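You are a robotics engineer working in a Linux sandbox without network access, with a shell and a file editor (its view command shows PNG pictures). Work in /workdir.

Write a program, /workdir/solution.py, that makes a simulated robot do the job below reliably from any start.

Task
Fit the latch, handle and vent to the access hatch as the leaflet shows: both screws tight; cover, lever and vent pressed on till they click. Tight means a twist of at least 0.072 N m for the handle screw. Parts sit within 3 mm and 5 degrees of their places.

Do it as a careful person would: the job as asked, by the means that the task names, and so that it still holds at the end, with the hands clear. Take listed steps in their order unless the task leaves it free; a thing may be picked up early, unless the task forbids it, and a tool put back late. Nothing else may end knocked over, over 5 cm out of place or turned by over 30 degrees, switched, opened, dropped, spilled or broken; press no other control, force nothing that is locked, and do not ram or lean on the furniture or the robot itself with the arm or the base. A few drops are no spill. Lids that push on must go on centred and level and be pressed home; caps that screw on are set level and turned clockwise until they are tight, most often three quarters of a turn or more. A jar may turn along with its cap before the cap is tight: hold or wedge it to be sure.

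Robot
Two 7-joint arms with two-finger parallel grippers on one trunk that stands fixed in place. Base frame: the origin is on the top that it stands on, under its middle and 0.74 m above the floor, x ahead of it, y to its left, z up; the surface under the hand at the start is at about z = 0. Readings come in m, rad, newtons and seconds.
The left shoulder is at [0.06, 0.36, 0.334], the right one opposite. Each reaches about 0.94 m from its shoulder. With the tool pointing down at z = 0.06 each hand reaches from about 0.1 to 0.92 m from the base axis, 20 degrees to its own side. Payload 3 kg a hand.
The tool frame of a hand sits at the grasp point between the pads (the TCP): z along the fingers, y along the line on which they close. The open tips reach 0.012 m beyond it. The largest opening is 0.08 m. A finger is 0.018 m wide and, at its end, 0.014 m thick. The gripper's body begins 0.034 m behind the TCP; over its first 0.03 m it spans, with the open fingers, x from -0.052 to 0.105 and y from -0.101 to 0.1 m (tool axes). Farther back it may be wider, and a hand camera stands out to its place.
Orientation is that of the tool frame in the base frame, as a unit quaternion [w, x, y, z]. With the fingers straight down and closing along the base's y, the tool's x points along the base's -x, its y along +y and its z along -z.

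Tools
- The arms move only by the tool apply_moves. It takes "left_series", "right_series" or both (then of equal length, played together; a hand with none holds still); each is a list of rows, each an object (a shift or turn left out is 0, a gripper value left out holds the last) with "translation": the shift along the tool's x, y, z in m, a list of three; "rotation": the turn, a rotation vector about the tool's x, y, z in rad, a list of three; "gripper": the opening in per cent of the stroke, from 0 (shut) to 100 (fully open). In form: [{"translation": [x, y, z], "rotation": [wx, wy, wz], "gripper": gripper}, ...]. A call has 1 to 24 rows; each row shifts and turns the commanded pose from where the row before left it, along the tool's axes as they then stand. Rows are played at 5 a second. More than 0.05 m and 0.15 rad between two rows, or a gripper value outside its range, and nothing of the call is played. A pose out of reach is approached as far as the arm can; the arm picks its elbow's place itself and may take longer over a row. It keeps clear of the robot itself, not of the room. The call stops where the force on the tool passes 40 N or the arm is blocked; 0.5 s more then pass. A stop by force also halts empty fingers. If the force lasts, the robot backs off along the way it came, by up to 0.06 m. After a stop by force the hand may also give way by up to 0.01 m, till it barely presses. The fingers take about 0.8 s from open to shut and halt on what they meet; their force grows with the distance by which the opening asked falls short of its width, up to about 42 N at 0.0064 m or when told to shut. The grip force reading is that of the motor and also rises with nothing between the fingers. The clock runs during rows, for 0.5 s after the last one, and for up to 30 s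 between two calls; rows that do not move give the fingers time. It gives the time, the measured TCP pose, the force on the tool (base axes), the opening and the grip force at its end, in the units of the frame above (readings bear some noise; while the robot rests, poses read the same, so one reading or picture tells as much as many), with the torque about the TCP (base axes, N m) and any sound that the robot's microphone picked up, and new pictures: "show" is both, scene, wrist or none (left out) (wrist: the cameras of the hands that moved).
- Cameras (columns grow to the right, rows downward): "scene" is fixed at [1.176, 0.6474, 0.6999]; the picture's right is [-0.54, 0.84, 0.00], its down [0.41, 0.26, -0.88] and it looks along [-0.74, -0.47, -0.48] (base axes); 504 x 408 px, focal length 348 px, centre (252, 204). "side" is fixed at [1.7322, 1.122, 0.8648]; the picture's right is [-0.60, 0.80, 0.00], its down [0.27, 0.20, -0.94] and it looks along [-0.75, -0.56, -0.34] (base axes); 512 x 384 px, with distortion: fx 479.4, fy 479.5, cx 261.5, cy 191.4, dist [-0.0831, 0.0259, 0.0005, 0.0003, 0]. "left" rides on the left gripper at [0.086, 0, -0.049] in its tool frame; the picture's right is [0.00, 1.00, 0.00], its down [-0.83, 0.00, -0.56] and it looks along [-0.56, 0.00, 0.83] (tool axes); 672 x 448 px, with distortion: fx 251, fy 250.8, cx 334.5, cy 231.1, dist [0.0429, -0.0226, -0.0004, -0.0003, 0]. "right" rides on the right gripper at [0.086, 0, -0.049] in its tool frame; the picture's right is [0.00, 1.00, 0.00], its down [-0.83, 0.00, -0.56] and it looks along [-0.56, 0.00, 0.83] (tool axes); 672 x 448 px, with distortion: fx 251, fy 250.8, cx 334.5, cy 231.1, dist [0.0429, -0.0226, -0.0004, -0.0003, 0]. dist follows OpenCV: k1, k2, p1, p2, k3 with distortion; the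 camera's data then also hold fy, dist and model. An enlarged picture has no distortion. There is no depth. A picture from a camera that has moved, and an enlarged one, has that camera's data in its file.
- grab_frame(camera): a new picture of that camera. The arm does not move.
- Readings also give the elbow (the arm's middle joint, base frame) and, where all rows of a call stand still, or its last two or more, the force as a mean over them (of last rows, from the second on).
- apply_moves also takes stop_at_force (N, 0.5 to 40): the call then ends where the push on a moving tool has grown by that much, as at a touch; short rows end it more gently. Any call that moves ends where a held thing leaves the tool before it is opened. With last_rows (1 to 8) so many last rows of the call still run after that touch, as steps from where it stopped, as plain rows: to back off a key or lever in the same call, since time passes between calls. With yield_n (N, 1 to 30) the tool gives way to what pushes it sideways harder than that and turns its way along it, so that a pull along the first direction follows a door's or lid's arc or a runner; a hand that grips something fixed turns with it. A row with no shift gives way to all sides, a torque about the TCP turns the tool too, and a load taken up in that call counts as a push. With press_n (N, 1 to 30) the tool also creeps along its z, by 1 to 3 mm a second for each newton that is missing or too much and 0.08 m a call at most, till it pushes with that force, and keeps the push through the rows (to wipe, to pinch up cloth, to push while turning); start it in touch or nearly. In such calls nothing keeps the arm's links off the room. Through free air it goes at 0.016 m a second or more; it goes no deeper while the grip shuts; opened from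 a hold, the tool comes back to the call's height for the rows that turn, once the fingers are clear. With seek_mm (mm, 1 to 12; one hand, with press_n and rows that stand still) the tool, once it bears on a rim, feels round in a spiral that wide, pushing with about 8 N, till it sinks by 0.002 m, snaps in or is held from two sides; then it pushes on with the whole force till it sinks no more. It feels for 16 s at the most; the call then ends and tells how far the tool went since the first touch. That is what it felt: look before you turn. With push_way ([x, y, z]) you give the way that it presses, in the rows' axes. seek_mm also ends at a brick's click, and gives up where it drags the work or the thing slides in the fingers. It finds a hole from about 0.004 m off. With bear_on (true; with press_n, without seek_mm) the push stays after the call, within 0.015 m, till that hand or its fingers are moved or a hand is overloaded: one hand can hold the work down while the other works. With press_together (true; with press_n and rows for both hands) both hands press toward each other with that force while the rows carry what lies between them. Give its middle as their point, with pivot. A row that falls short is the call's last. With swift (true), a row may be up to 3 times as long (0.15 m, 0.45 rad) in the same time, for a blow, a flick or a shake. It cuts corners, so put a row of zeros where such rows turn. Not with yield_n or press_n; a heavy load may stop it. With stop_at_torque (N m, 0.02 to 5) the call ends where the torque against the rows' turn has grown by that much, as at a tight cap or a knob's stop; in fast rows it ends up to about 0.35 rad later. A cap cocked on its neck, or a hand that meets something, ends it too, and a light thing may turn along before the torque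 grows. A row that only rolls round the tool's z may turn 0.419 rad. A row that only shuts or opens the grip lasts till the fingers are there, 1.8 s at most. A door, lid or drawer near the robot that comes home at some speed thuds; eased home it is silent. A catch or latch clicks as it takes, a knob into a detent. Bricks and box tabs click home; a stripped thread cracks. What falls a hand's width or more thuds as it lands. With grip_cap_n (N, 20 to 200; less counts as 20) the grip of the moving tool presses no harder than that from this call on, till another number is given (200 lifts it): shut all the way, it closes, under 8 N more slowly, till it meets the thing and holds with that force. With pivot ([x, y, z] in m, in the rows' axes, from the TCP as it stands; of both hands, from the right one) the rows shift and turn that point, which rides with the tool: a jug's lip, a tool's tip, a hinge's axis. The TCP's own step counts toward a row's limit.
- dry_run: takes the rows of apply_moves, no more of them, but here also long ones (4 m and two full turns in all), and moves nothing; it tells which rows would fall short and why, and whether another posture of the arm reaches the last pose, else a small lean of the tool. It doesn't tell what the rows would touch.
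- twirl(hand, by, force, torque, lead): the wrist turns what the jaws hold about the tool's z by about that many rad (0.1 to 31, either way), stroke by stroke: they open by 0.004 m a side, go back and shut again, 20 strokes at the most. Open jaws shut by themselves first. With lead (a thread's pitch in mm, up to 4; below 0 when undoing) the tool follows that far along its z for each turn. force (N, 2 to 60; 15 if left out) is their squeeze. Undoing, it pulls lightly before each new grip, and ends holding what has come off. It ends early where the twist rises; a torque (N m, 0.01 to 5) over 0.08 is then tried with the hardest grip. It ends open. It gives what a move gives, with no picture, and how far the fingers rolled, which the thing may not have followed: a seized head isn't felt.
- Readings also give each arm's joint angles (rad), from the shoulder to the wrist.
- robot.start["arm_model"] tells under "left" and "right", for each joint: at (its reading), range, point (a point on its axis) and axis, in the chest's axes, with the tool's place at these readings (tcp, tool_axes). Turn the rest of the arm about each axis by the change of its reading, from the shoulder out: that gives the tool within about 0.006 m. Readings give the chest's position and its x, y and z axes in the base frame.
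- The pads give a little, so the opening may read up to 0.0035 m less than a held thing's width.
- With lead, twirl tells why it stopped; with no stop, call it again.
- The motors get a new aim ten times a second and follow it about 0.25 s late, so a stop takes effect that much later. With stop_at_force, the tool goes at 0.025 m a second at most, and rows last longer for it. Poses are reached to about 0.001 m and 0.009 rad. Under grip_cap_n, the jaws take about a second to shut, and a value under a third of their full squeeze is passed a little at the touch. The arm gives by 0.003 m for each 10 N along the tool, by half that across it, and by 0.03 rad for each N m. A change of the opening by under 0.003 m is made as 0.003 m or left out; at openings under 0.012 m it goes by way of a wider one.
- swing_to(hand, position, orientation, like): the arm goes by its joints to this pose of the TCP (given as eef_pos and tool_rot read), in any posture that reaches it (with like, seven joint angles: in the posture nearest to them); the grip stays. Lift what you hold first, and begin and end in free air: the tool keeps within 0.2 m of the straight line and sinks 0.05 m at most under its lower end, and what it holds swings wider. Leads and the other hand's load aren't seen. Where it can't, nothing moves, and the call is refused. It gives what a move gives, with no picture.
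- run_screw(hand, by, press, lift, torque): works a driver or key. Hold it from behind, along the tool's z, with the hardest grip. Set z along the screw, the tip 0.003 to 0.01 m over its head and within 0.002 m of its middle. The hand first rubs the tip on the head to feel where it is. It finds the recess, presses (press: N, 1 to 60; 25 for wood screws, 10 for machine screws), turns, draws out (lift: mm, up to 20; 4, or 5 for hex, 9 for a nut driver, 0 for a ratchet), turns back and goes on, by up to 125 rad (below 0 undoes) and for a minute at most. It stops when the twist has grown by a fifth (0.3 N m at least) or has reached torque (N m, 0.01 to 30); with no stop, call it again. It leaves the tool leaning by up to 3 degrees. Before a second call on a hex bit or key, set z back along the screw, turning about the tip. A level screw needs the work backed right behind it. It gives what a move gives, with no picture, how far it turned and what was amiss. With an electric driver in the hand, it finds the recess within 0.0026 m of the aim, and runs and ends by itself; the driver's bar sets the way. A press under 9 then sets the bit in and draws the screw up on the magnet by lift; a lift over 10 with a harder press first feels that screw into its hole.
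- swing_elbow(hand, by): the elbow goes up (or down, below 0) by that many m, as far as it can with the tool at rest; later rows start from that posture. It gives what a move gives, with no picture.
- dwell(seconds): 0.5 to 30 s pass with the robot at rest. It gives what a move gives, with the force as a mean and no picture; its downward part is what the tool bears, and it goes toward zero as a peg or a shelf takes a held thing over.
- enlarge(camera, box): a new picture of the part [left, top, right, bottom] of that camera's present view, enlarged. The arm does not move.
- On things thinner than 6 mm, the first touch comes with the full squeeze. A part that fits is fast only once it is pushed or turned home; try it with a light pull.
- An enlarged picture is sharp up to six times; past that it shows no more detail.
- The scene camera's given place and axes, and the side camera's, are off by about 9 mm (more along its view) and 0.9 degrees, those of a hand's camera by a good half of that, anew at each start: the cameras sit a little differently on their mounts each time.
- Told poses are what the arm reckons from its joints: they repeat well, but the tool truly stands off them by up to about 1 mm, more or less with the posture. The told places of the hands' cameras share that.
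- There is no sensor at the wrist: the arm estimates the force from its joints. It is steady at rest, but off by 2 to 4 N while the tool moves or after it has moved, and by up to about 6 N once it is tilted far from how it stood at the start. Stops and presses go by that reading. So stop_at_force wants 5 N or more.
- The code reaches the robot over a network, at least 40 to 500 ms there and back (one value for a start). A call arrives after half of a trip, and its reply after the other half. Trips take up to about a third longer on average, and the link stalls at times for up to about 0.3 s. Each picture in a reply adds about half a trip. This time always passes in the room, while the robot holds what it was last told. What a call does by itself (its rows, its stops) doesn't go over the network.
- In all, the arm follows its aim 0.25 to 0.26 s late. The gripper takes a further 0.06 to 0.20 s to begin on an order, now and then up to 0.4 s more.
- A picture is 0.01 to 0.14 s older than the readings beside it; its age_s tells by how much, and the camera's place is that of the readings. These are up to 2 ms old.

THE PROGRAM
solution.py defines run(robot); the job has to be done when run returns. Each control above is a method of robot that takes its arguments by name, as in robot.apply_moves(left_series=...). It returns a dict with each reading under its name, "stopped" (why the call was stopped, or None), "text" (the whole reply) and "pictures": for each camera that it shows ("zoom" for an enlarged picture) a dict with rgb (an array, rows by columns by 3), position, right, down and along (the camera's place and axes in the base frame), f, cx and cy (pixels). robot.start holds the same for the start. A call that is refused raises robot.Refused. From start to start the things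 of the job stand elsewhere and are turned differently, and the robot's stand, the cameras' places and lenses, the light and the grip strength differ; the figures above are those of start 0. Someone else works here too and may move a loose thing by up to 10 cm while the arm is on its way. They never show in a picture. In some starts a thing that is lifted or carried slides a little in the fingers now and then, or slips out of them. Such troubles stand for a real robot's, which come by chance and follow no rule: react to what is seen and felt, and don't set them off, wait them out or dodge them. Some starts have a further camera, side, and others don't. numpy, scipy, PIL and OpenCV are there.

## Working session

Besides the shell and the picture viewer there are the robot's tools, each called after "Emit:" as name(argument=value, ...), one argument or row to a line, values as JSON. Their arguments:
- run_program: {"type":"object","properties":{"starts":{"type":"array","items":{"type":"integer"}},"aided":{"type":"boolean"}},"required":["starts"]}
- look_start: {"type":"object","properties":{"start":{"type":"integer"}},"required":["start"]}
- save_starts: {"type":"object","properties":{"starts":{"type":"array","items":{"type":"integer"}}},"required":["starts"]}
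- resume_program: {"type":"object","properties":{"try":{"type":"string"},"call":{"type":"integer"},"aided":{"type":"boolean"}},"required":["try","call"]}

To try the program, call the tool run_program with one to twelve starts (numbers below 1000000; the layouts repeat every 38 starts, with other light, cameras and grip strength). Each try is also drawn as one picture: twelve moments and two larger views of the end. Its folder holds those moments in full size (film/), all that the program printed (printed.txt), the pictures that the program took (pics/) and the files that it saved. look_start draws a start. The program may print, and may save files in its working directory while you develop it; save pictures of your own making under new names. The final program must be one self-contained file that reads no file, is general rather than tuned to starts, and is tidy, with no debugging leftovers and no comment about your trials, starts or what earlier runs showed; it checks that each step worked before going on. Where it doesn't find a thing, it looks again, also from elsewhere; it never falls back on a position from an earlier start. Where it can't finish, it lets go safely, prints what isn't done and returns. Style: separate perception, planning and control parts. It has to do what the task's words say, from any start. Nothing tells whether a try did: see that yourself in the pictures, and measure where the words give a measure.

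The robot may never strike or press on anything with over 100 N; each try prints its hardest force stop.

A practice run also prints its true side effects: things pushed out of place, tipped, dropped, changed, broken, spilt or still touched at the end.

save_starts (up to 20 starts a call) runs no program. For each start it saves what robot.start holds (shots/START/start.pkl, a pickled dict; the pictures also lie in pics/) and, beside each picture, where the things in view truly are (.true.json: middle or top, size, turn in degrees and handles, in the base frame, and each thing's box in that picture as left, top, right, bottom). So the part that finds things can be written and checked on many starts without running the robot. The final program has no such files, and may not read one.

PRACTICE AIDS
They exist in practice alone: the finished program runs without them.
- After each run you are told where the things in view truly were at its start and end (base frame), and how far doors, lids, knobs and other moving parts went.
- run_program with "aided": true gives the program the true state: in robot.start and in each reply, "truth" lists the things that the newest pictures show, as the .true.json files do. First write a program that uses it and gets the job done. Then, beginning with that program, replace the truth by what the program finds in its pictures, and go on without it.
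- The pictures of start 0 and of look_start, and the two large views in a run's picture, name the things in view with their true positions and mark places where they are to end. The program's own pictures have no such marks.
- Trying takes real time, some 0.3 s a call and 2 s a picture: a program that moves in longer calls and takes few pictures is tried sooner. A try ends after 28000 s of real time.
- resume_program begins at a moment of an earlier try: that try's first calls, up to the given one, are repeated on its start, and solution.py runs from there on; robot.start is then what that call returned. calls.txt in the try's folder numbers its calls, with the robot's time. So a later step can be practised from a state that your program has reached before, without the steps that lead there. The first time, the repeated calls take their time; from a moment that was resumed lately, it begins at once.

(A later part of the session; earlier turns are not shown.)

```bash
cd /workdir && cat src/h_sight.py
```

```text
# ======================================================================================
# Control: looking
# ======================================================================================

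def look_for_bench(hands):
    """Raises both hands, looks across the bench from there, and gives its rough pose."""
    for hand in hands:
        hand.glide(frame((*hand.pose[:2, 3], 0.46), hand.pose[:3, :3]), step=45 * MM)
    found = [(0.0, None)]
    for aside in (0, 25 * DEG, -25 * DEG, 55 * DEG, -55 * DEG):
        for hand in hands:
            place = place_of(plan_rest(hand))
            yaw = math.atan2(-place[1], 0.5 - place[0]) - aside * np.sign(place[1])
            hand.go(frame(place, downward(yaw, 5 * DEG)))
            picture = hand.wide_picture()
            found += [find_bench(picture, near) for _, near in sorted(yellow_places(picture), key=lambda b: -b[0])[:3]]
        score, bench = max(found, key=lambda item: item[0])
        if aside and score > 0.14:
            return bench
    raise Trouble("the bench with the driver was not found")


def level_points(pose, xs, ys, z):
    return apply(pose, [(x, y, z) for x in xs for y in ys])


def lie_over(pose, x, y, places):
    return is_inside(False, np.array([x, y, 1]), apply(inverse(pose), places))


class Sight:
    """Moves the camera of a hand about and keeps the world up to date with what it shows."""

    PATCH = np.array([[-0.2, -0.11], [0.59, 0.31]])
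    TILES = ((-0.06, 0.18), (0.19, 0.18), (0.44, 0.18), (0.44, -0.01), (0.19, -0.01), (-0.06, -0.01))
    # The merit of a fit that is believed where a thing is expected, and of one that ends a search.
    SURE, PLAIN = 0.55, 0.7

    def __init__(self, hand):
        self.hand, self.world = hand, hand.world
        self.is_calibrated = False

    def views(self, points, distance, slant, count=1, earlier=(), without=(), margin=12 * MM, azimuth=None):
        """Pictures of the points from so many sides."""
        pictures = []
        self.hand.open_wide()
        for _ in range(count):
            eyes = [place_of(picture.pose) for picture in (*earlier, *pictures)]
            self.hand.go_to_any(plan_views(self.hand, points, distance, slant, eyes, azimuth, without))
            pictures.append(self.hand.zoom(points, margin))
        return pictures

    def match(self, thing, pictures, poses, pose_spread, reach, restarts=0, pivot=None):
        shape = PLATE_IN_RECESS if thing.kind is PLATE and thing.fitted else thing.kind.shape
        return best_fit(pictures, shape, poses, pose_spread, reach, self.world.solids([thing]), restarts, pivot)

    # The whole bench

    def tile_view(self, x, y, earlier):
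        """A picture of one tile of the bench. A later one makes a point of what the earlier ones missed."""
        points = level_points(self.world.bench, x + np.linspace(-0.125, 0.125, 9), y + np.linspace(-0.095, 0.095, 7),
                              4 * MM)
        fixed = self.world.solids(self.world.parts)
        points = points[Solids(fixed + SURROUNDINGS.placed(self.world.bench)).distances(points).min(-1) > 0]
        if len(points) < 4:
            return []
        missed = [points[hidden(points, place_of(picture.pose), fixed)] for picture in earlier]
        try:
            return self.views(np.vstack([points] + 3 * missed), 0.33, (20 if earlier else 12) * DEG, 1, earlier)
        except Unreachable:
            return []

    def scan(self, earlier=None):
        """One more picture of each tile, added to its earlier ones."""
        return [before + self.tile_view(*tile, before) for tile, before in zip(self.TILES, earlier or [[]] * 6)]

    def survey(self):
        """Finds the hatch, the error of the camera's mount, the exact place of the holders, and the parts."""
        world, spindle = self.world, next(part for part in self.world.parts if part.kind is SPINDLE)
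        tiles = self.scan()
        world.hatch.pose = find_hatch(sum(tiles, []), world.bench, self.PATCH, world.shapes()).pose
        tiles = self.scan(tiles)
        far = sum(tiles, [])
        self.calibrate(far)
        world.bench = refine_bench(far, world.bench, [(HATCH.shape, world.hatch.pose)]).pose
        world.driver.pose, spindle.pose = world.bench @ DRIVER_IN_HOLDER, world.bench @ SPINDLE_IN_HOLDER
        world.is_surveyed = True
        self.list_parts(far)

    def list_parts(self, pictures):
        """Finds the parts whose places are not known, the plainest first."""
        order = (VENT, COVER, PLATE, LATCH, CASSETTE, LEVER, SPINDLE, SCREW)
        for part in sorted((part for part in self.world.parts if part.pose is None), key=lambda p: order.index(p.kind)):
            fits = self.candidates(part, pictures, self.PATCH, False)
            part.pose = fits[0].pose if fits and fits[0].merit > 0.4 else None

    def review(self):
        """Looks over the whole bench again, for things that are no longer where they were."""
        pictures = sum(self.scan(self.scan()), [])
        for part in self.world.loose():
            fit = self.match(part, pictures, [part.pose], LYING_SPREAD, 3 * MM)
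            if fit.score < 0.35 and part.kind is not SPINDLE:
                part.pose = None
        self.list_parts(pictures)

    # The hatch

    def hatch_views(self, count):
        top = level_points(self.world.hatch.pose, (-0.125, 0.125), (-0.095, 0.095), HATCH_TOP)
        return self.views(top, 0.3 if self.hand.load is None else 0.2, 20 * DEG, count, margin=0.06)

    def calibrate(self, far=()):
        """Finds the error of the camera's mount, by the hatch as it is seen from afar and from close by."""
        world, pose = self.world, self.world.hatch.pose
        riders = [solid for part in world.riders() for solid in part.kind.shape.placed(part.pose)]
        detail = (level_points(pose @ VENT_AXIS, (-0.03, 0.065), (-0.075, 0.03), HATCH_TOP) if riders
                  else level_points(pose @ SPINDLE_AXIS, (-0.035, 0.035), (-0.035, 0.057), HATCH_TOP))
        fit = fit_mount(far or self.hatch_views(5), self.views(detail, 0.16, 35 * DEG, 3),
                        self.hand.mount, pose, riders)
        if fit.score < 0.6:
            raise Trouble("the hatch was not found")
        world.move_hatch(fit.pose)
        self.is_calibrated = True

    def locate_hatch(self):
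        """Checks the hatch's pose from above, and searches for it where it has gone."""
        world, hatch, pictures = self.world, self.world.hatch, self.hatch_views(2)
        fit = self.match(hatch, pictures, [hatch.pose], spread(4, 4, 0, 0, 0, 2), 6 * MM, 8)
        for attempt in range(3):
            if fit.score > 0.75:
                break
            pictures += sum(self.scan(), []) if attempt else []
            pose = find_hatch(pictures, world.bench, self.PATCH, world.shapes([hatch, *world.parts])).pose
            blockers = world.solids([hatch, *world.parts]) + [
                solid for part in world.riders()
                for solid in part.kind.shape.placed(pose @ inverse(hatch.pose) @ part.pose)]
            fit = best_fit(pictures, HATCH.shape, [pose, hatch.pose], spread(4, 4, 0, 0, 0, 2), 6 * MM, blockers, 6)
        if fit.score < 0.55:
            raise Trouble("the hatch was not found")
        world.move_hatch(fit.pose)

    def refit_hatch(self, pictures, near, anchor=None):
        """Corrects the hatch's pose by what close pictures show around a place, of it or of a part on it."""
        hatch = self.world.hatch
        anchor = anchor or hatch
        fit = self.match(anchor, pictures, [anchor.pose], spread(1.5, 1.5, 0, 0, 0, 0.3), 3 * MM, 6, frame(near))
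        if fit.count > 20:
            if fit.score < 0.5:
                raise Trouble(f"the {anchor.name} is not where it was")
            self.world.move_hatch(fit.pose @ inverse(anchor.pose) @ hatch.pose)

    # Loose parts

    def candidates(self, part, pictures, patch, thorough):
        world = self.world
        solids = Solids(world.solids([part]))

        def is_free(height):
            return lambda places: solids.distances(places + (height + 4 * MM) * EZ).min(-1) > 3 * MM

        def on_hatch(places):
            return lie_over(world.hatch.pose, 0.125, 0.095, places) & is_free(HATCH_TOP)(places)

        def by_plate(places):
            return lie_over(world.hatch.pose @ SPINDLE_AXIS, 0.042, 0.042, places)

        levels = [(0.0, (lambda places: np.ones(len(places), bool)) if part.kind is LEVER else is_free(0.0), True)]
        if part.taken_from is not None:
            levels.append((HATCH_TOP, on_hatch, True))
            levels += [(HATCH_TOP, on_hatch, False), (HATCH_TOP, by_plate, False)] * (part.kind is SCREW)
        return search_part(part.kind, pictures, world.bench, patch, world.shapes([part]), levels, thorough)

    def confirm(self, part, pose):
        """Looks closely at a place where the part may be, and gives the best fit there."""
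        kind, part.pose = part.kind, pose
        is_standing = kind is SPINDLE and abs(pose[2, 2]) > 0.9
        pictures = self.views(apply(pose, kind.corners), 0.14 + kind.radius, 28 * DEG, 2, without=[part])
        rests = [] if kind is LEVER or is_standing else resting_like(kind, pose)
        rests = [rest for rest in rests if has_room(self.world, part, rest)]
        fits = [self.match(part, pictures, rests, LYING_SPREAD, 4 * MM, 3)] if rests else []
        if kind is LEVER and is_on_spindle(self.world, pose):
            rests = [drooping_like(self.world, pose)]
            fits = [self.match(part, pictures, rests, DROOPING_SPREAD, 3 * MM, 4, rests[0])]
            fits[0].merit += 0.1
        if not fits or fits[0].merit < self.PLAIN:
            fits.append(self.match(part, pictures, [pose], STANDING_SPREAD if is_standing else 0.6 * PROPPED_SPREAD,
                                   4 * MM, 8))
            fits[-1].merit -= 0.08 * bool(rests)
        part.pose = None
        for fit in fits if kind is SCREW else ():
            # Half hidden, a screw would fit the edge of almost anything.
            fit.merit *= min(1.0, 0.2 + fit.share)
        return max(fits, key=lambda fit: fit.merit)

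    def search(self, part, pictures, patch):
        """Looks closely at the likeliest places that pictures of a patch show, and gives the fits there."""
        def promise(fit):
            middle = apply(fit.pose, part.kind.middle)
            return fit.merit - 0.15 * sum(np.linalg.norm(middle - place) < 12 * MM for place in part.searched)

        tried = []
        for thorough in (False, True):
            for fit in sorted(self.candidates(part, pictures, patch, thorough), key=promise)[:-4:-1]:
                if fit.merit > 0.35 and all(has_shifted(part.kind, fit.pose, pose, 6 * MM) for pose in tried):
                    tried.append(fit.pose)
                    part.searched.append(apply(fit.pose, part.kind.middle))
                    with contextlib.suppress(Unreachable):
                        yield self.confirm(part, fit.pose)
                    part.pose = None

    def locate(self, part):
        """Finds a part: where it was, else around there, else anywhere on the bench.

        A screw that has been seen again and again without being got hold of may be a mere mark.
        """
        sure, best = self.SURE + 0.03 * (part.kind is SCREW), None
        part.sightings += 1
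        if part.pose is not None:
            part.last_place = part.middle if part.last_place is None else part.last_place
            best = self.confirm(part, part.pose)
        elif part.taken_from is not None:
            with contextlib.suppress(Unreachable):
                best = self.confirm(part, part.taken_from)
            best, part.pose = best if best and best.merit > self.PLAIN else None, None
        if best is None or best.merit < (self.PLAIN if part.kind is SCREW and part.sightings > 2 else sure):
            for pictures, patch in self.ever_wider(part.last_place, best and best.pictures):
                for fit in self.search(part, pictures, patch):
                    best = fit if best is None or fit.merit > best.merit else best
                    if best.merit > self.PLAIN:
                        break
                if best is not None and best.merit > (sure if patch is self.PATCH else self.PLAIN):
                    break
            else:
                raise Trouble(f"the {part.name} was not found")
        part.pose, part.last_place = best.pose, None

    def ever_wider(self, place, close_ups):
        """Pictures and the patches that they show: around the place if there is one, then of the whole bench."""
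        def around(reach):
            middle = apply(inverse(self.world.bench), place)[:2]
            return np.clip([middle - reach, middle + reach], *self.PATCH)

        if close_ups:
            yield close_ups, around(0.05)
        if place is not None:
            points = level_points(self.world.bench, *np.linspace(*around(0.13), 6).T, 0.02)
            yield self.views(points, 0.3, 18 * DEG, 3), around(0.13)
        for _ in range(2):
            self.locate_hatch()
            yield sum(self.scan(self.scan()), []), self.PATCH

    def glance(self, thing, pose_spread, least=0.45):
        """Corrects a thing's pose by one picture from where the hand is. Tells False if it is seen to be gone."""
        picture = self.hand.zoom(apply(thing.pose, thing.kind.corners), 8 * MM)
        fit = self.match(thing, [picture], [thing.pose], pose_spread, 3 * MM, 2)
        if abs(fit.state[2]) > 1.5 * MM:
            fit = self.match(thing, [picture], [thing.pose], pose_spread * (3, 3, 1, 1, 1, 1), 3 * MM, 2)
        if fit.share > 0.3 and fit.score > least:
            thing.pose = fit.pose
        return fit.share <= 0.3 or fit.score > least

    # What the hand holds

    def measure_load(self, thing, guesses=()):
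        """Measures how a thing sits between the fingers."""
        hand, (kind, held) = self.hand, self.hand.load
        picture = hand.zoom(apply(hand.pose @ held, kind.corners), 10 * MM, is_of_load=True)
        poses = [hand.pose @ guess for guess in (held, *guesses)]
        if kind is SCREW:
            fit = fit_held_screw(picture, poses, hand.pose[:3, 1], self.world.solids())
        else:
            doubt = NUDGED_SPREAD if guesses else HELD_SPREAD[kind]
            fit = self.match(thing, [picture], poses, doubt, 2.5 * MM, 4, hand.pose)
            sunk = self.match(thing, [picture], [moved(fit.pose, -EZ * depth * MM) for depth in range(3, 20, 3)],
                              HELD_SPREAD[kind] * (1, 1, 2, 1, 2, 1), 2.5 * MM, 2, hand.pose)
            fit = sunk if sunk.score > fit.score + 0.035 else fit
            if fit.score < 0.7:
                slid = self.match(thing, [picture], poses, SLID_SPREAD, 6 * MM, 24, hand.pose)
                fit = slid if slid.score > fit.score + 0.1 else fit
        if fit.score < 0.4:
            raise Trouble(f"the {thing.name} does not sit in the fingers as it should")
        hand.load = kind, inverse(hand.pose) @ fit.pose

    # What has been fitted

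    def inspect(self, part):
        """Looks at a part that was left at its seat. Gives its pose there, or None if it is not there."""
        world, kind = self.world, part.kind
        guess = world.hatch.pose @ part.seat.home if part.pose is None else part.pose
        home = seated_like(world, part, guess)
        points = apply(home, kind.corners)
        points = points[points[:, 2] > 0.05] if kind is not LATCH else points[kind.corners[:, 1] > 0.05]
        azimuths = [yaw_of(home) + turned * DEG for turned in (60, 120)] if kind is LATCH else [None, None]
        tall = [] if kind is not SCREW else [other for other in world.parts if other.kind is SPINDLE]
        ignored = [thing for thing in (world.hatch, *world.riders())[kind is LATCH:] if thing not in tall]
        pictures = []
        for azimuth in azimuths:
            pictures += self.views(points, 0.13 + kind.radius, (45 if kind is LATCH else 32) * DEG, 1, pictures,
                                   ignored, 25 * MM, azimuth)
        before, part.pose = part.pose, home
        try:
            self.refit_hatch(pictures, points.mean(0), world.hatch if kind is COVER else anchor_of(world, part))
        finally:
            home, part.pose = part.pose, before
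        blockers = world.solids([part, world.hatch] if kind is CASSETTE else [part])
        fits = fits_at_seat(kind, pictures, home, guess, blockers)
        # What seems to lie deeper than home is the empty seat, which all parts but the lever resemble.
        fits = [fit for fit in fits if kind is LEVER or misfit(world, part, fit.pose)[1] > -2.2 * MM]
        return max(fits, key=lambda fit: fit.merit).pose if fits else None
```

```bash
cd /workdir && cat src/i_handling.py
```

```text
# ======================================================================================
# Control: taking, putting down and making room
# ======================================================================================

class Handling:
    """Moves things about with one hand."""

    FIRM, GENTLE = 200, 25

    def __init__(self, hand):
        self.hand, self.sight, self.world = hand, Sight(hand), hand.world
        self.held = None

    def take(self, thing, reach):
        """Takes a thing and measures how it is held. Till it is gripped, the reach counts as one to avoid."""
        hand, kind, planned = self.hand, thing.kind, thing.pose
        if not hand.open_wide(reach.out[-1]):
            hand.set_opening(reach.opening)
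        self.world.mishaps.append(reach.tool)
        hand.go(*reach.out[::-1], reach.tool, *reach.over, without=[thing])
        if not self.sight.glance(thing, GLANCE_SPREAD):
            raise Trouble(f"the {thing.name} is not where it was")
        correction = thing.pose @ inverse(planned)
        way_in = [correction @ pose for pose in (*reach.out[::-1], reach.tool)]
        hand.set_opening(reach.opening)
        if hand.feel_along(*way_in[1:]) > 2 * MM:
            hand.glide(*way_in[-2::-1])
            raise Trouble(f"the fingers met something on their way to the {thing.name}")
        hand.grip(self.GENTLE if kind in (COVER, VENT) else self.FIRM)
        if hand.opening < max(0.5 * grasps_of(kind).widths[reach.grasp] - 3 * MM, 1 * MM):
            hand.set_opening(reach.opening)
            hand.glide(*way_in[-2::-1])
            raise Trouble(f"the fingers missed the {thing.name}")
        self.world.mishaps.pop()
        unturned = inverse(hand.pose) @ thing.pose
        unturned[1, 3] -= apply(unturned, place_of(inverse(reach.held)))[1]
        thing.taken_from, thing.pose, thing.sightings = thing.pose, None, 0
        self.held, hand.load = thing, (kind, reach.held)
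        tool = way_in[-1]
        if kind is LEVER and is_on_spindle(self.world, thing.taken_from):
            # Askew, the lever would take the spindle along.
            tool = flat(*place_of(thing.taken_from), yaw_of(thing.taken_from)) @ inverse(reach.held)
            hand.glide(tool, step=4 * MM)
        hand.glide(*(moved(tool, place_of(pose) - place_of(reach.tool)) for pose in reach.over), step=8 * MM)
        self.sight.measure_load(thing, holds_after_nudge(hand, unturned) if reach.is_nudged else ())

    def let_go(self, opening, way_out):
        """Opens the fingers and leaves by a way that is given as seen from the tool."""
        hand, thing, tool = self.hand, self.held, self.hand.aim
        thing.pose = hand.pose @ hand.load[1]
        self.held = hand.load = None
        hand.set_opening(opening)
        hand.glide(*(tool @ pose for pose in way_out), step=8 * MM)

    def put_down(self, places, anyhow=False):
        """Leaves the held part at the best of the places, or wherever it first touches there. Tells if it did."""
        hand, part = self.hand, self.held
        for _ in range(3):
            reaches = plan_putting(hand, part, places)
            if not reaches:
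                break
            reach, held = reaches[0], hand.load[1]
            hand.go(*reach.over[::-1], reach.tool, *reach.out, without=[part])
            if not anyhow:
                self.sight.measure_load(part)
                if has_shifted(part.kind, held, hand.load[1], 2.5 * MM):
                    continue
            hand.glide(reach.over[0])
            if hand.feel_along(reach.tool) < 4 * MM or anyhow:
                self.let_go(reach.opening, [inverse(reach.tool) @ pose for pose in reach.out])
                return True
            hand.glide(*reach.over)
            places = [place for place in places if np.linalg.norm(place[1][:2, 3] - (reach.tool @ held)[:2, 3]) > 0.03]
        return False

    def empty_hand(self):
        """Gets rid of the held part, even if it is not known just how it sits in the fingers."""
        hand, part = self.hand, self.held
        places = [(0, pose) for pose in stopovers(self.world, part)]
        places += [(1 + rank, pose) for rank, pose in parking_places(self.world, part, [])]
        with contextlib.suppress(Trouble):
            if (self.put_down(places, True)
                    or self.put_down([(cost, as_held(hand, pose)) for cost, pose in places], True)):
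                return
        if not self.note_drop():
            hand.feel_along(frame((*hand.aim[:2, 3], 0), hand.aim[:3, :3]))
            self.let_go(min(hand.opening + 6 * MM, hand.FULL_OPENING), [inverse(hand.aim) @ moved(hand.aim, EZ * 0.06)])

    def put_away(self):
        """Lifts the hand into free air, without any part in it."""
        self.note_drop()
        self.hand.get_clear()
        if self.held in self.world.parts:
            self.empty_hand()
            self.hand.get_clear()

    def rest(self):
        """Takes the arm out of the other one's way, with the elbow up. It keeps the driver if it holds it."""
        self.put_away()
        space = self.hand.space()
        pose = space.lifted(plan_rest(self.hand))
        postures, costs = space.postures(pose)
        self.hand.go_to_any((0, [pose], postures[i]) for i in np.argsort(costs + np.abs(postures[:, 2]))[::8])

    def note_drop(self):
        """Tells whether the held thing has left the fingers, and if so, notes where to look for it."""
        hand, thing = self.hand, self.held
        if thing is None or hand.load is not None:
            return False
        self.held, thing.last_place = None, place_of(hand.pose)
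        likely = [thing.taken_from] + ([self.world.hatch.pose @ thing.seat.home] if thing.seat else [])
        near = [pose for pose in likely if np.linalg.norm((place_of(pose) - thing.last_place)[:2]) < 0.03]
        thing.pose = near[0] if near else None
        return True

    def park(self, part, keep_out):
        """Moves a loose part out of the way, if it can be reached, and tells whether it could."""
        self.sight.locate(part)
        places = list(parking_places(self.world, part, keep_out))
        reach = plan_fetch(self.hand, part, lambda: places)
        if reach:
            self.take(part, reach)
            if not self.put_down(places):
                self.empty_hand()
        return bool(reach)

    def drag_hatch(self, goal):
        """Slides the hatch over the bench by one of its walls, in as many strokes as that takes."""
        hand, world, lift = self.hand, self.world, EZ * 45 * MM
        for stroke in range(5):
            distance, angle = difference(world.hatch.pose, goal)
            if distance + 0.12 * angle < (8 + 3 * stroke) * MM:
                return
            planned = world.hatch.pose
            drag = plan_drag(hand, hatch_path(planned, goal))
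            if not drag and stroke:
                return
            if not drag:
                raise Trouble("the hatch could not be slid to where it is needed")
            tools, opening, posture = drag
            hand.set_opening(opening)
            hand.go(moved(tools[0], lift), posture=posture)
            around = level_points(frame((*tools[0][:2, 3], 0)), (-0.065, 0.065), (-0.065, 0.065), HATCH_TOP)
            self.sight.refit_hatch([hand.zoom(around)], place_of(tools[0]))
            grasp = inverse(planned) @ tools[0]
            if hand.feel_along(world.hatch.pose @ grasp) < 2 * MM:
                hand.grip(self.FIRM)
                hand.glide(*tools[1:], step=5 * MM)
                world.move_hatch(flat(*(hand.pose @ inverse(grasp))[:2, 3], 0, yaw_of(hand.pose @ inverse(grasp))))
                hand.set_opening(opening)
            hand.glide(moved(hand.pose, lift), step=8 * MM)
            self.sight.locate_hatch()

    def move_hatch(self, wishes=()):
        for path, in_the_way, keep_out in itertools.islice(plan_hatch_move(self.hand, wishes), 4):
            if all(self.park(part, keep_out) for part in in_the_way):
                return self.drag_hatch(path[-1])
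        raise Cramped("there is no room to move the hatch")

    def make_way(self, part, at_seat):
        """Moves what keeps the hand from a part, or from its seat."""
        hand, world = self.hand, self.world
        others = [other for other in world.loose() if other is not part]
        if at_seat:
            accesses, movable = [seat_accesses(hand, part, others)[0][1]], others
        elif part in world.riders():
            accesses, movable = sources(hand, part, others), others
        else:
            accesses, movable = sources(hand, part, [world.hatch, *world.riders(), *others]), [world.hatch, *others]
        rooms = [swept_by(reach, part.kind) for reach in some_reaches(accesses)]
        options = [(room, blockers_of(room, movable)) for room in rooms]
        for room, blockers in sorted(options, key=lambda option: len(option[1]) + 2 * (world.hatch in option[1]))[:4]:
            if blockers == [world.hatch]:
                return self.move_hatch([room for room, blockers in options if blockers == [world.hatch]])
            if blockers and all(self.park(other, room) for other in blockers if other is not world.hatch):
                return
        raise Cramped(f"the hand can't get at the {part.name}" + "'s seat" * at_seat)

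    def fetch(self, part):
        """Gets the part into the hand in a way that lets it go to its seat, and gives the reach there."""
        hand, world = self.hand, self.world
        for _ in range(9):
            if self.held is None:
                if not leaves_seats_free(world, world.hatch.pose[None]).all():
                    self.move_hatch()
                self.sight.locate(part)
            seat = Choice(seat_accesses(hand, part))
            stops = functools.cache(functools.partial(rank_stopovers, hand, part, seat))
            if self.held is None:
                is_open = bool(best_transfer(seat))
                reach = is_open and plan_fetch(hand, part, stops, seat)
                if not reach:
                    self.make_way(part, at_seat=not is_open)
                    continue
                self.take(part, reach)
            delivery = plan_delivery(hand, part)
            if delivery:
                return delivery
            if not self.put_down(stops()):
                self.empty_hand()
        raise Cramped(f"the {part.name} could not be got into the right grip")
```

```bash
cd /workdir && cat src/j_job.py
```

```text
# ======================================================================================
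# The job
# ======================================================================================

# How many millimetres short of home a part may be, and how many degrees askew: once it has entered
# its seat and only has to be pushed on, and when it is fitted. A screw is fitted when it stands in its hole.
ENTERED = {LATCH: (35, 7), SPINDLE: (5, 7), CASSETTE: (11, 25), PLATE: (1.5, 4), SCREW: (8, 6.5),
           COVER: (5, 7), LEVER: (12, 7), VENT: (8, 10)}
FITTED = {**ENTERED, LATCH: (1.5, 5), CASSETTE: (2.5, 8), COVER: (1.5, 3), LEVER: (2, 4), VENT: (1.5, 3)}
SCREWED_DOWN = {SCREW: (2.5, 12)}


class Job:
    ATTEMPTS = 14
    SNAP_FORCES = (20, 31, 37)
    SCREW_TORQUE = 0.12
    ROCK = 7 * DEG
    # How many millimetres aside a part is aimed, try by try.
    AIMS = np.array([(0, 0), (0, 0), (0.9, 0), (-0.9, 0), (0, 0.9), (0, -0.9),
                     (1.3, 1.3), (-1.3, -1.3), (1.3, -1.3), (-1.3, 1.3)])
    # For the parts that the fingertips press: the height to press at, and the opening to do it with.
    PRESSED = {CASSETTE: (11.5 * MM, 17 * MM), COVER: (14.8 * MM, 30 * MM), VENT: (20.7 * MM, 20 * MM)}

    def __init__(self, robot):
        self.robot, self.world = robot, World()
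        self.pair = [Handling(Hand(robot, side, self.world)) for side in ("right", "left")]
        self.handling = self.pair[0]

    @property
    def hand(self):
        return self.handling.hand

    @property
    def sight(self):
        return self.handling.sight

    def steps(self):
        fitting = [(f"fit the {part.name}", functools.partial(self.fit, part)) for part in self.world.parts]
        cover = [part.kind for part in self.world.parts].index(COVER)
        return [("find the hatch and the parts", self.get_ready), *fitting[:cover],
                ("tighten the screws", self.tighten_screws), *fitting[cover:]]

    def get_ready(self):
        world = self.world
        world.bench = look_for_bench([handling.hand for handling in self.pair[::-1]])
        world.driver.pose = world.bench @ DRIVER_IN_HOLDER
        poses = [world.bench @ frame((x, y, 0.25), downward(0)) for x in (0, 0.25, 0.5) for y in (0, 0.1, 0.2)]
        self.pair.sort(key=lambda handling: sum(len(handling.hand.arm.postures(pose)) > 0 for pose in poses))
        idle, self.handling = self.pair
        idle.rest()
        self.sight.survey()

    # Sharing the work between the hands

    def roles(self):
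        """The helping and the working hand. They swap after every second time that the work was cramped."""
        return self.pair[::-1] if self.world.cramps // 2 % 2 else self.pair

    def use(self, handling):
        if handling is not self.handling:
            self.handling.rest()
            self.handling = handling
        if not self.sight.is_calibrated:
            self.sight.calibrate()

    def give_driver(self, holder):
        """Sees to it that the driver is in that hand, or else in its holder."""
        for handling in self.pair:
            if handling.held is self.world.driver and handling is not holder:
                self.use(handling)
                self.return_driver()
        if holder is not None and holder.held is not self.world.driver:
            self.use(holder)
            self.take_driver()

    def arrange_for_fitting(self):
        """Where the work was cramped, the helping hand holds the tall driver out of the way."""
        helper, worker = self.roles()
        self.give_driver(helper if self.world.cramps % 2 or helper.held is self.world.driver else None)
        self.use(worker)

    # Fitting a part

    def fit(self, part):
        self.arrange_for_fitting()
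        kind, pose = part.kind, self.look_at_seat(part)
        is_there = self.sits(part, pose, ENTERED)
        if kind in (COVER, LEVER, VENT) and (kind is LEVER or part.presses > 1) and not self.has_snapped():
            is_there = False
        if not is_there and not any(self.deliver(part) for _ in range(5)):
            raise Trouble(f"the {part.name} can't be held the right way")
        if kind is LATCH:
            self.push_latch(part)
        elif kind in (COVER, VENT) or kind is CASSETTE and is_there and not self.sits(part, pose, FITTED):
            self.press(part)
        self.check(part)

    def has_snapped(self):
        return "snap" in self.world.sounds or "click" in self.world.sounds

    def sits(self, part, pose, limits):
        """Whether a part at that pose is in its seat, within the limits."""
        if pose is None:
            return False
        aside, out, angle = misfit(self.world, part, pose)
        return aside < 2.2 * MM and out < limits[part.kind][0] * MM and angle < limits[part.kind][1] * DEG

    def look_at_seat(self, part):
        """The pose of a part that may be at its seat, if it is seen there."""
        if part.taken_from is None or self.handling.held is part or not may_be_at_seat(self.world, part):
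            return None
        part.pose = self.sight.inspect(part)
        part.last_place = place_of(self.world.hatch.pose @ part.seat.home) if part.pose is None else None
        return part.pose

    def deliver(self, part):
        """Brings a part to its seat and lets go. Tells False if that takes a new plan or another grip."""
        hand, reach = self.hand, self.handling.fetch(part)
        self.world.sounds, part.presses = "", 0
        try:
            self.insert(part, reach)
        except Slid:
            hand.get_clear()
            return False
        is_lever = part.kind is LEVER
        if is_lever and holds_neck(inverse(hand.load[1])) and self.sits(part, hand.pose @ hand.load[1], ENTERED):
            self.press_lever(part)
        self.handling.let_go(reach.opening, [inverse(reach.tool) @ pose for pose in reach.out])
        return not is_lever or self.has_snapped()

    def align(self, part):
        """Measures the part in the fingers, and the seat from the same place."""
        world = self.world
        seat = apply(release_pose(world, part), part.kind.corners).mean(0)
        size = (-0.035, 0.035) if part.kind is SCREW else (-0.055, 0.055)
        self.sight.measure_load(part)
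        picture = self.hand.zoom(level_points(frame(seat * (1, 1, 0)), size, size, HATCH_TOP))
        self.sight.refit_hatch([picture], seat, anchor_of(world, part))

    def insert(self, part, reach):
        """Brings the held part into its seat. After a miss it looks again and aims a little aside."""
        hand, world = self.hand, self.world
        reach = reach._replace(held=hand.load[1])
        goal = inverse(world.hatch.pose) @ reach.tool @ reach.held
        way = world.hatch.pose[:3, :3] @ part.seat.way
        across = axes_from(way, EY if abs(way[2]) else EZ)[:, :2] * MM

        def aim():
            self.align(part)
            tool = world.hatch.pose @ goal @ inverse(hand.load[1])
            if not still_serves(hand, part, reach, tool):
                raise Slid(f"the {part.name} has slid in the fingers")
            end = moved(tool, across @ self.AIMS[part.misses % len(self.AIMS)])
            hand.glide(moved(end, -way))
            return moved(end, -way), end

        hand.go(*reach.over[::-1], reach.tool, *reach.out, without=[part])
        aim()
        for _ in self.AIMS:
            (start, end), held = aim(), hand.load[1]
            is_in = hand.feel_along(end, step=3 * MM) < 1.5 * MM or self.sits(part, hand.pose @ held, ENTERED)
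            if is_in and part.kind is SCREW:
                # A screw that misses its hole swings in the fingers without any force to speak of.
                hand.glide(start, step=4 * MM)
                self.sight.measure_load(part)
                is_in = (not has_shifted(SCREW, held, hand.load[1], 3 * MM)
                         and hand.feel_along(end, step=3 * MM) < 1.5 * MM)
            if is_in:
                return
            part.misses += 1
            hand.glide(start, step=8 * MM)
        self.handling.put_away()
        raise Trouble(f"the {part.name} does not go into its seat")

    def push_latch(self, latch):
        """Pushes the latch home by its faceplate, with a finger on either side of the bolt."""
        hand, world = self.hand, self.world
        home = world.hatch.pose @ latch.seat.home
        out = max((inverse(home) @ latch.pose)[1, 3], 0) + 8 * MM
        hand.set_opening(24 * MM)
        ends = [home @ frame((0, 69 * MM, 13.5 * MM), downward(yaw)) for yaw in (90 * DEG, -90 * DEG)]
        paths = [[moved(end, home[:3, 1] * out + EZ * 0.05), moved(end, home[:3, 1] * out), end] for end in ends]
        choices = cheapest(hand.space(without=[latch]), hand.joints, [(0, path) for path in paths], 2)
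        above, before, end = hand.go_to_any(choices)
        if hand.feel_along(before) < 2 * MM:
            hand.feel_along(end, step=3 * MM)
            latch.pose = home
        hand.glide(before, above)

    def snap_on(self, tool):
        """Pushes down past a pose of the tool, harder each time, till a part is heard to snap on."""
        for force in self.SNAP_FORCES:
            self.hand.glide(moved(tool, -EZ * 20 * MM), step=1.2 * MM, stop_at_force=force)
            if self.has_snapped():
                break
        self.hand.glide(self.hand.pose)

    def press_lever(self, lever):
        """Presses the held lever on. First it is rocked to and fro, since the spindle has play and may stand turned."""
        hand, home = self.hand, self.world.hatch.pose @ lever.seat.home
        tools = [home @ turn(EZ, angle) @ inverse(home) @ hand.aim for angle in (self.ROCK, -self.ROCK, 0)]
        is_free = hand.space(without=self.world.riders()).hand_gaps(tools) > 0
        for tool in (*itertools.compress(tools[:2], is_free), tools[2]):
            hand.glide(tool, step=4 * MM)
        self.snap_on(home @ inverse(hand.load[1]))

    def press(self, part):
        """Presses a part down with the fingertips, one of them on its highest side."""
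        hand, world = self.hand, self.world
        height, opening = self.PRESSED[part.kind]
        top = world.hatch.pose @ part.seat.home @ shift(z=height + Grasps.TIP)
        hand.set_opening(opening)
        tools = [frame(place_of(top), downward(yaw_of(top) + yaw)) for yaw in np.arange(12) * 30 * DEG]
        room = hand.space(without=[part]).hand_gaps([moved(tool, EZ * 3 * MM) for tool in tools])
        options = [(10 * abs(tool[:3, 0] @ part.pose[:3, 2]), [moved(tool, EZ * 0.05), tool])
                   for tool, gap in zip(tools, room) if gap > 0.5 * MM]
        above, tool = hand.go_to_any(cheapest(hand.space(without=[part]), hand.joints, options, 3))
        part.presses += 1
        if part.kind is CASSETTE:
            hand.feel_along(tool, step=2 * MM)
        elif hand.feel_along(moved(tool, EZ * 2 * MM)) < 12 * MM:
            self.snap_on(tool)
        hand.glide(above)
        part.pose = seated_like(world, part, part.pose)

    def check(self, part):
        """Looks whether the part is at home in its seat."""
        pose = self.sight.inspect(part)
        if pose is None:
            raise Trouble(f"the {part.name} is not at its seat")
        part.pose = pose
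        if not self.sits(part, pose, FITTED):
            aside, out, angle = misfit(self.world, part, pose)
            raise Trouble(f"the {part.name} is {aside / MM:.1f} mm beside its seat, {out / MM:.1f} mm out of it "
                          f"and {angle / DEG:.0f} degrees askew")
        if part.kind in (COVER, LEVER, VENT) and not self.has_snapped():
            raise Trouble(f"the {part.name} was not heard to snap on")
        part.pose, part.fitted = pose if part.kind is SCREW else seated_like(self.world, part, pose), True

    # The screws

    def tighten_screws(self):
        """Drives each screw home, puts the driver back, and looks whether the heads are down."""
        screws = [part for part in self.world.parts if part.kind is SCREW]
        for screw in screws:
            if not screw.fitted:
                self.fit(screw)
        for screw in screws:
            if not screw.is_tight:
                self.drive(screw)
        self.give_driver(None)
        for screw in screws:
            pose = self.look_at_seat(screw)
            screw.fitted = self.sits(screw, pose, ENTERED)
            screw.is_tight = screw.is_tight and self.sits(screw, pose, SCREWED_DOWN)
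        if not all(screw.is_tight for screw in screws):
            raise Trouble("a screw is not tight")

    def take_driver(self):
        hand, driver = self.hand, self.world.driver
        upright = self.world.bench @ DRIVER_IN_HOLDER
        points = apply(upright, DRIVER.corners)
        pictures = self.sight.views(points[points[:, 2] > 0.08], 0.22, 45 * DEG, 2, without=[driver])
        fit = self.sight.match(driver, pictures, [upright @ turn(EZ, yaw * DEG) for yaw in range(-80, 81, 20)],
                               spread(2, 2, 0.5, 2, 2, 8), 4 * MM, 2)
        if fit.score < 0.55:
            raise Trouble("the driver is not in its holder")
        driver.pose = fit.pose
        from_behind = grasps_of(DRIVER).poses[:, 2, 2] < -0.999
        transfer = best_transfer(Access(hand, DRIVER, driver.pose, 20 * MM, [driver], -0.08 * EZ, wanted=from_behind))
        if not transfer:
            raise Cramped("the hand can't get at the driver")
        self.handling.take(driver, transfer[1])

    def drive(self, screw):
        """Sets the bit over a screw and runs it in, till the twist rises with the head down."""
        worker = self.roles()[1]
        self.give_driver(worker)
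        self.use(worker)
        hand, world, driver = self.hand, self.world, self.world.driver

        def tool_at(yaw, height):
            return flat(*apply(screw.pose, SCREW_TOP) + EZ * height, yaw) @ inverse(hand.load[1])

        head, solids = apply(screw.pose, SCREW.corners), world.solids([screw])
        options = []
        for yaw in np.arange(12) * 30 * DEG:
            poses = [tool_at(yaw, 0.04), tool_at(yaw, -0.015)]
            if hand.space().hand_gaps(poses).min() > 15 * MM:
                options.append((3 * hidden(head, place_of(poses[1] @ hand.TOLD_MOUNT), solids).mean(), poses))
        above = hand.go_to_any(cheapest(hand.space(), hand.joints, options, 3))[0]
        yaw = yaw_of(above @ hand.load[1])
        for height in (25 * MM, 14 * MM):
            self.sight.measure_load(driver)
            hand.glide(tool_at(yaw, height))
            if not self.sight.glance(screw, spread(1.5, 1.5, 0.3, 1, 1, 0), 0.55):
                hand.glide(above)
                screw.fitted = False
                raise Trouble(f"the {screw.name} is not where it was")
        hand.glide(tool_at(yaw, 5 * MM))
        reply = hand.read(self.robot.run_screw(hand=hand.side, by=120, press=10, lift=4, torque=self.SCREW_TORQUE))
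        hand.aim, head_down = hand.pose, apply(world.hatch.pose @ screw.seat.home, SCREW_TOP)
        is_down = place_of(hand.pose @ hand.load[1])[2] < head_down[2] - 1.5 * MM
        hand.glide(moved(hand.pose, EZ * 0.045))
        # The hatch may have turned along in the end.
        self.sight.locate_hatch()
        screw.is_tight = "twist has grown" in (reply["stopped"] or "") and is_down
        screw.fitted = screw.is_tight
        if not screw.is_tight:
            raise Trouble(f"the {screw.name} did not get tight")
        screw.pose = seated_like(world, screw, screw.pose)

    def return_driver(self):
        hand, world, driver = self.hand, self.world, self.world.driver
        self.sight.measure_load(driver)
        for yaw in (0, 12, -12, 22, -22, 45, -45, 90, -90, 135, -135, 180):
            upright = DRIVER_IN_HOLDER @ turn(EZ, yaw * DEG)
            transfer = plan_leaving(hand, driver, world.bench @ upright, -0.072 * EZ)
            if transfer:
                break
        else:
            raise Trouble("the driver can't be got to its holder")
        reach = transfer[1]
        hand.go(*reach.over[::-1], reach.tool, *reach.out, without=[driver])
        for x, y in 2 * MM * self.AIMS:
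            self.sight.measure_load(driver)
            tool = world.bench @ shift(x, y) @ upright @ inverse(hand.load[1])
            hand.glide(moved(tool, EZ * 0.072))
            if hand.feel_along(tool) < 4 * MM:
                return self.handling.let_go(reach.opening, [inverse(reach.tool) @ pose for pose in reach.out])
            hand.glide(moved(tool, EZ * 0.075))
        raise Trouble("the driver does not go into its holder")

    # Going on after trouble

    def recover(self, attempt):
        """Gets the hand clear and brings what is known up to date, more thoroughly every other time."""
        hand, handling = self.hand, self.handling
        handling.note_drop()
        hand.get_clear()
        if self.world.is_surveyed and self.sight.is_calibrated:
            self.sight.locate_hatch()
            if attempt % 2 and handling.held is None:
                self.sight.review()
            elif attempt % 2 and handling.held is not self.world.driver:
                handling.empty_hand()

    def insist(self, name, step):
        self.world.sounds, self.world.cramps = "", 0
        for attempt in range(self.ATTEMPTS):
            try:
                if attempt:
                    self.recover(attempt - 1)
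                step()
                return True
            except Exception as trouble:
                print(f"Trouble while trying to {name}: {trouble}.")
                if isinstance(trouble, Cramped) or len(self.world.mishaps) > 2:
                    self.world.cramps += 1
                    self.world.mishaps.clear()
        return False

    def withdraw(self):
        """Leaves both hands empty and clear of everything."""
        self.handling.put_away()
        self.give_driver(None)
        self.hand.get_clear()

    def run(self):
        steps = self.steps()
        while steps and self.insist(*steps[0]):
            steps.pop(0)
        if not self.insist("put everything down", self.withdraw):
            steps.append(("put everything down", self.withdraw))
        print("Not done: " + ", ".join(name for name, _ in steps) + "." if steps else "Done.")


def run(robot):
    Job(robot).run()
```

```bash
cd /workdir && ls runs/048_start421/pics | grep png | sed -n 1,1000p | awk '{printf "%s ", $0}' | cut -c1-6000; cat dev/mm.py
```

```text
000_left.png 000_right.png 000_scene.png 000_side.png 005_left.png 007_right.png 010_left.png 012_right.png 016_zoom.png 019_zoom.png 021_zoom.png 023_zoom.png 026_zoom.png 029_zoom.png 032_zoom.png 034_zoom.png 037_zoom.png 042_zoom.png 045_zoom.png 047_zoom.png 050_zoom.png 052_zoom.png 055_zoom.png 058_zoom.png 060_zoom.png 063_zoom.png 069_zoom.png 072_zoom.png 081_zoom.png 091_zoom.png 094_zoom.png 098_zoom.png 1000_zoom.png 1002_zoom.png 1004_zoom.png 1007_zoom.png 1009_zoom.png 1012_zoom.png 1014_zoom.png 1016_zoom.png 1018_zoom.png 1020_zoom.png 1022_zoom.png 1024_zoom.png 1026_zoom.png 1028_zoom.png 1030_zoom.png 1032_zoom.png 1035_zoom.png 1037_zoom.png 1039_zoom.png 1043_zoom.png 1046_zoom.png 1048_zoom.png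 1050_zoom.png 1052_zoom.png 1054_zoom.png 1056_zoom.png 1058_zoom.png 1060_zoom.png 1062_zoom.png 1064_zoom.png 1066_zoom.png 1068_zoom.png 1070_zoom.png 1072_zoom.png 1074_zoom.png 1076_zoom.png 1078_zoom.png 107_zoom.png 1081_zoom.png 1083_zoom.png 1085_zoom.png 1087_zoom.png 1089_zoom.png 1091_zoom.png 1093_zoom.png 1095_zoom.png 1097_zoom.png 1100_zoom.png 1102_zoom.png 1105_zoom.png 1107_zoom.png 1109_zoom.png 110_zoom.png 1111_zoom.png 1113_zoom.png 1115_zoom.png 1117_zoom.png 1119_zoom.png 1121_zoom.png 1123_zoom.png 1125_zoom.png 1127_zoom.png 1129_zoom.png 1131_zoom.png 1136_zoom.png 1139_zoom.png 113_zoom.png 1141_zoom.png 1143_zoom.png 1145_zoom.png 1147_zoom.png 1149_zoom.png 1151_zoom.png 1153_zoom.png 1155_zoom.png 1157_zoom.png 1159_zoom.png 1161_zoom.png 1163_zoom.png 1165_zoom.png 1167_zoom.png 1170_zoom.png 1172_zoom.png 1175_zoom.png 1177_zoom.png 1179_zoom.png 1181_zoom.png 1183_zoom.png 1185_zoom.png 1187_zoom.png 1189_zoom.png 1191_zoom.png 1194_zoom.png 1196_zoom.png 1198_zoom.png 1200_zoom.png 1202_zoom.png 1204_zoom.png 1206_zoom.png 1208_zoom.png 1211_zoom.png 1213_zoom.png 1216_zoom.png 1218_zoom.png 1220_zoom.png 1222_zoom.png 1224_zoom.png 1226_zoom.png 1228_zoom.png 122_zoom.png 1230_zoom.png 1232_zoom.png 1234_zoom.png 1236_zoom.png 1238_zoom.png 1240_zoom.png 1242_zoom.png 1245_zoom.png 1247_zoom.png 1249_zoom.png 1251_zoom.png 1253_zoom.png 1255_zoom.png 1258_zoom.png 125_zoom.png 1260_zoom.png 1262_zoom.png 1264_zoom.png 1266_zoom.png 1268_zoom.png 1270_zoom.png 1272_zoom.png 1274_zoom.png 1276_zoom.png 1278_zoom.png 127_zoom.png 1280_zoom.png 1282_zoom.png 1284_zoom.png 1286_zoom.png 1288_zoom.png 1290_zoom.png 1292_zoom.png 1294_zoom.png 1297_zoom.png 1299_zoom.png 129_zoom.png 1301_zoom.png 1303_zoom.png 1305_zoom.png 1307_zoom.png 1309_zoom.png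 1311_zoom.png 1313_zoom.png 1315_zoom.png 1317_zoom.png 1319_zoom.png 1321_zoom.png 1323_zoom.png 1325_zoom.png 1328_zoom.png 132_zoom.png 1330_zoom.png 1332_zoom.png 1334_zoom.png 1338_zoom.png 1340_zoom.png 1342_zoom.png 1344_zoom.png 1346_zoom.png 1348_zoom.png 1350_zoom.png 1352_zoom.png 1354_zoom.png 1356_zoom.png 1358_zoom.png 1360_zoom.png 1362_zoom.png 1365_zoom.png 1367_zoom.png 1370_zoom.png 1372_zoom.png 1374_zoom.png 1376_zoom.png 1378_zoom.png 137_zoom.png 1380_zoom.png 1382_zoom.png 1384_zoom.png 1386_zoom.png 1388_zoom.png 1390_zoom.png 1392_zoom.png 1395_zoom.png 1397_zoom.png 1399_zoom.png 1401_zoom.png 1403_zoom.png 1405_zoom.png 1407_zoom.png 140_zoom.png 1410_zoom.png 1412_zoom.png 1415_zoom.png 1417_zoom.png 1419_zoom.png 1421_zoom.png 1423_zoom.png 1427_zoom.png 1430_zoom.png 1434_zoom.png 1436_zoom.png 1438_zoom.png 1440_zoom.png 1442_zoom.png 1444_zoom.png 1446_zoom.png 1449_zoom.png 1451_zoom.png 1454_zoom.png 1456_zoom.png 1458_zoom.png 1460_zoom.png 1462_zoom.png 1464_zoom.png 1467_zoom.png 1469_zoom.png 1471_zoom.png 1473_zoom.png 1475_zoom.png 1477_zoom.png 1479_zoom.png 147_zoom.png 1481_zoom.png 1483_zoom.png 1485_zoom.png 1487_zoom.png 1489_zoom.png 1491_zoom.png 1493_zoom.png 1495_zoom.png 1497_zoom.png 1499_zoom.png 1501_zoom.png 1503_zoom.png 1506_zoom.png 1508_zoom.png 150_zoom.png 1511_zoom.png 1513_zoom.png 1515_zoom.png 1517_zoom.png 1519_zoom.png 1521_zoom.png 1523_zoom.png 1525_zoom.png 1527_zoom.png 1529_zoom.png 152_zoom.png 1531_zoom.png 1533_zoom.png 1536_zoom.png 1538_zoom.png 1541_zoom.png 1543_zoom.png 1545_zoom.png 1547_zoom.png 1550_zoom.png 1552_zoom.png 1554_zoom.png 1556_zoom.png 1558_zoom.png 1560_zoom.png 1562_zoom.png 1564_zoom.png 1567_zoom.png 1569_zoom.png 1572_zoom.png 1574_zoom.png 1576_zoom.png 1578_zoom.png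 157_zoom.png 1580_zoom.png 1582_zoom.png 1584_zoom.png 1586_zoom.png 1588_zoom.png 1590_zoom.png 1592_zoom.png 1594_zoom.png 1596_zoom.png 1598_zoom.png 1600_zoom.png 1602_zoom.png 1604_zoom.png 1606_zoom.png 1608_zoom.png 160_zoom.png 1610_zoom.png 1612_zoom.png 1614_zoom.png 1616_zoom.png 1618_zoom.png 161_zoom.png 1620_zoom.png 1622_zoom.png 1624_zoom.png 1627_zoom.png 1629_zoom.png 1632_zoom.png 1634_zoom.png 1636_zoom.png 1638_zoom.png 163_zoom.png 1641_zoom.png 1643_zoom.png 1645_zoom.png 1647_zoom.png 1649_zoom.png 164_zoom.png 1651_zoom.png 1653_zoom.png 1655_zoom.png 1658_zoom.png 1660_zoom.png 1663_zoom.png 1665_zoom.png 1667_zoom.png 1669_zoom.png 1673_zoom.png 1675_zoom.png 1678_zoom.png 1682_zoom.png 1684_zoom.png 1686_zoom.png 1688_zoom.png 1690_zoom.png 1692_zoom.png 1694_zoom.png 1696_zoom.png 1698_zoom.png 1700_zoom.png 1702_zoom.png 1704_zoom.png 1706_zoom.png 1708_zoom.png 1710_zoom.png 1712_zoom.png 1715_zoom.png 1717_zoom.png 1720_zoom.png 1722_zoom.png 1724_zoom.png 1726_zoom.png 1729_zoom.png 1731_zoom.png 1733_zoom.png 1735_zoom.png 1737_zoom.png 1739_zoom.png 1741_zoom.png 1743_zoom.png 1745_zoom.png 1747_zoom.png 1749_zoom.png 1751_zoom.png 1754_zoom.png 1756_zoom.png 1759_zoom.png 1761_zoom.png 1763_zoom.png 1765_zoom.png 1767_zoom.png 1769_zoom.png 176_zoom.png 1771_zoom.png 1773_zoom.png 1775_zoom.png 1777_zoom.png 1779_zoom.png 1781_zoom.png 1783_zoom.png 1785_zoom.png 1787_zoom.png 1789_zoom.png 1792_zoom.png 1794_zoom.png 1797_zoom.png 1799_zoom.png 1801_zoom.png 1803_zoom.png 1805_zoom.png 1807_zoom.png 1809_zoom.png 180_zoom.png 1811_zoom.png 1813_zoom.png 1815_zoom.png 1817_zoom.png 1819_zoom.png 
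import sys,cv2,numpy as np
# usage: mm.py cols scale files... (keeps aspect; pads)
cols=int(sys.argv[1]); sc=float(sys.argv[2]); ims=[]
for f in sys.argv[3:]:
    i=cv2.imread(f)
    for k in range(0,i.shape[1],672) if i.shape[1]%672==0 else [None]:
        j=i if k is None else i[:,k:k+672]
        j=cv2.resize(j,(int(672*sc),int(448*sc)),interpolation=cv2.INTER_AREA if sc<1 else cv2.INTER_CUBIC)
        cv2.putText(j,f.split('/')[-1][:-4],(4,14),0,0.5,(0,255,255),1); ims.append(j)
while len(ims)%cols: ims.append(np.zeros_like(ims[0]))
cv2.imwrite('/workdir/pics/m.png',np.vstack([np.hstack(ims[i:i+cols]) for i in range(0,len(ims),cols)]))
```

```bash
cd /workdir && P=runs/048_start421/pics; python dev/mm.py 4 0.6 $(for n in 612 615 617 619 621 623 629 631 632 634 635 641 642 648 649 655 656 659 660 662 663 669 670 684 686 688 690 692; do ls $P/${n}_zoom.png 2>/dev/null || ls $P/$((n+1))_zoom.png; done)
```

```text
ls: cannot access 'runs/048_start421/pics/630_zoom.png': No such file or directory
ls: cannot access 'runs/048_start421/pics/664_zoom.png': No such file or directory
ls: cannot access 'runs/048_start421/pics/685_zoom.png': No such file or directory
ls: cannot access 'runs/048_start421/pics/687_zoom.png': No such file or directory
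```

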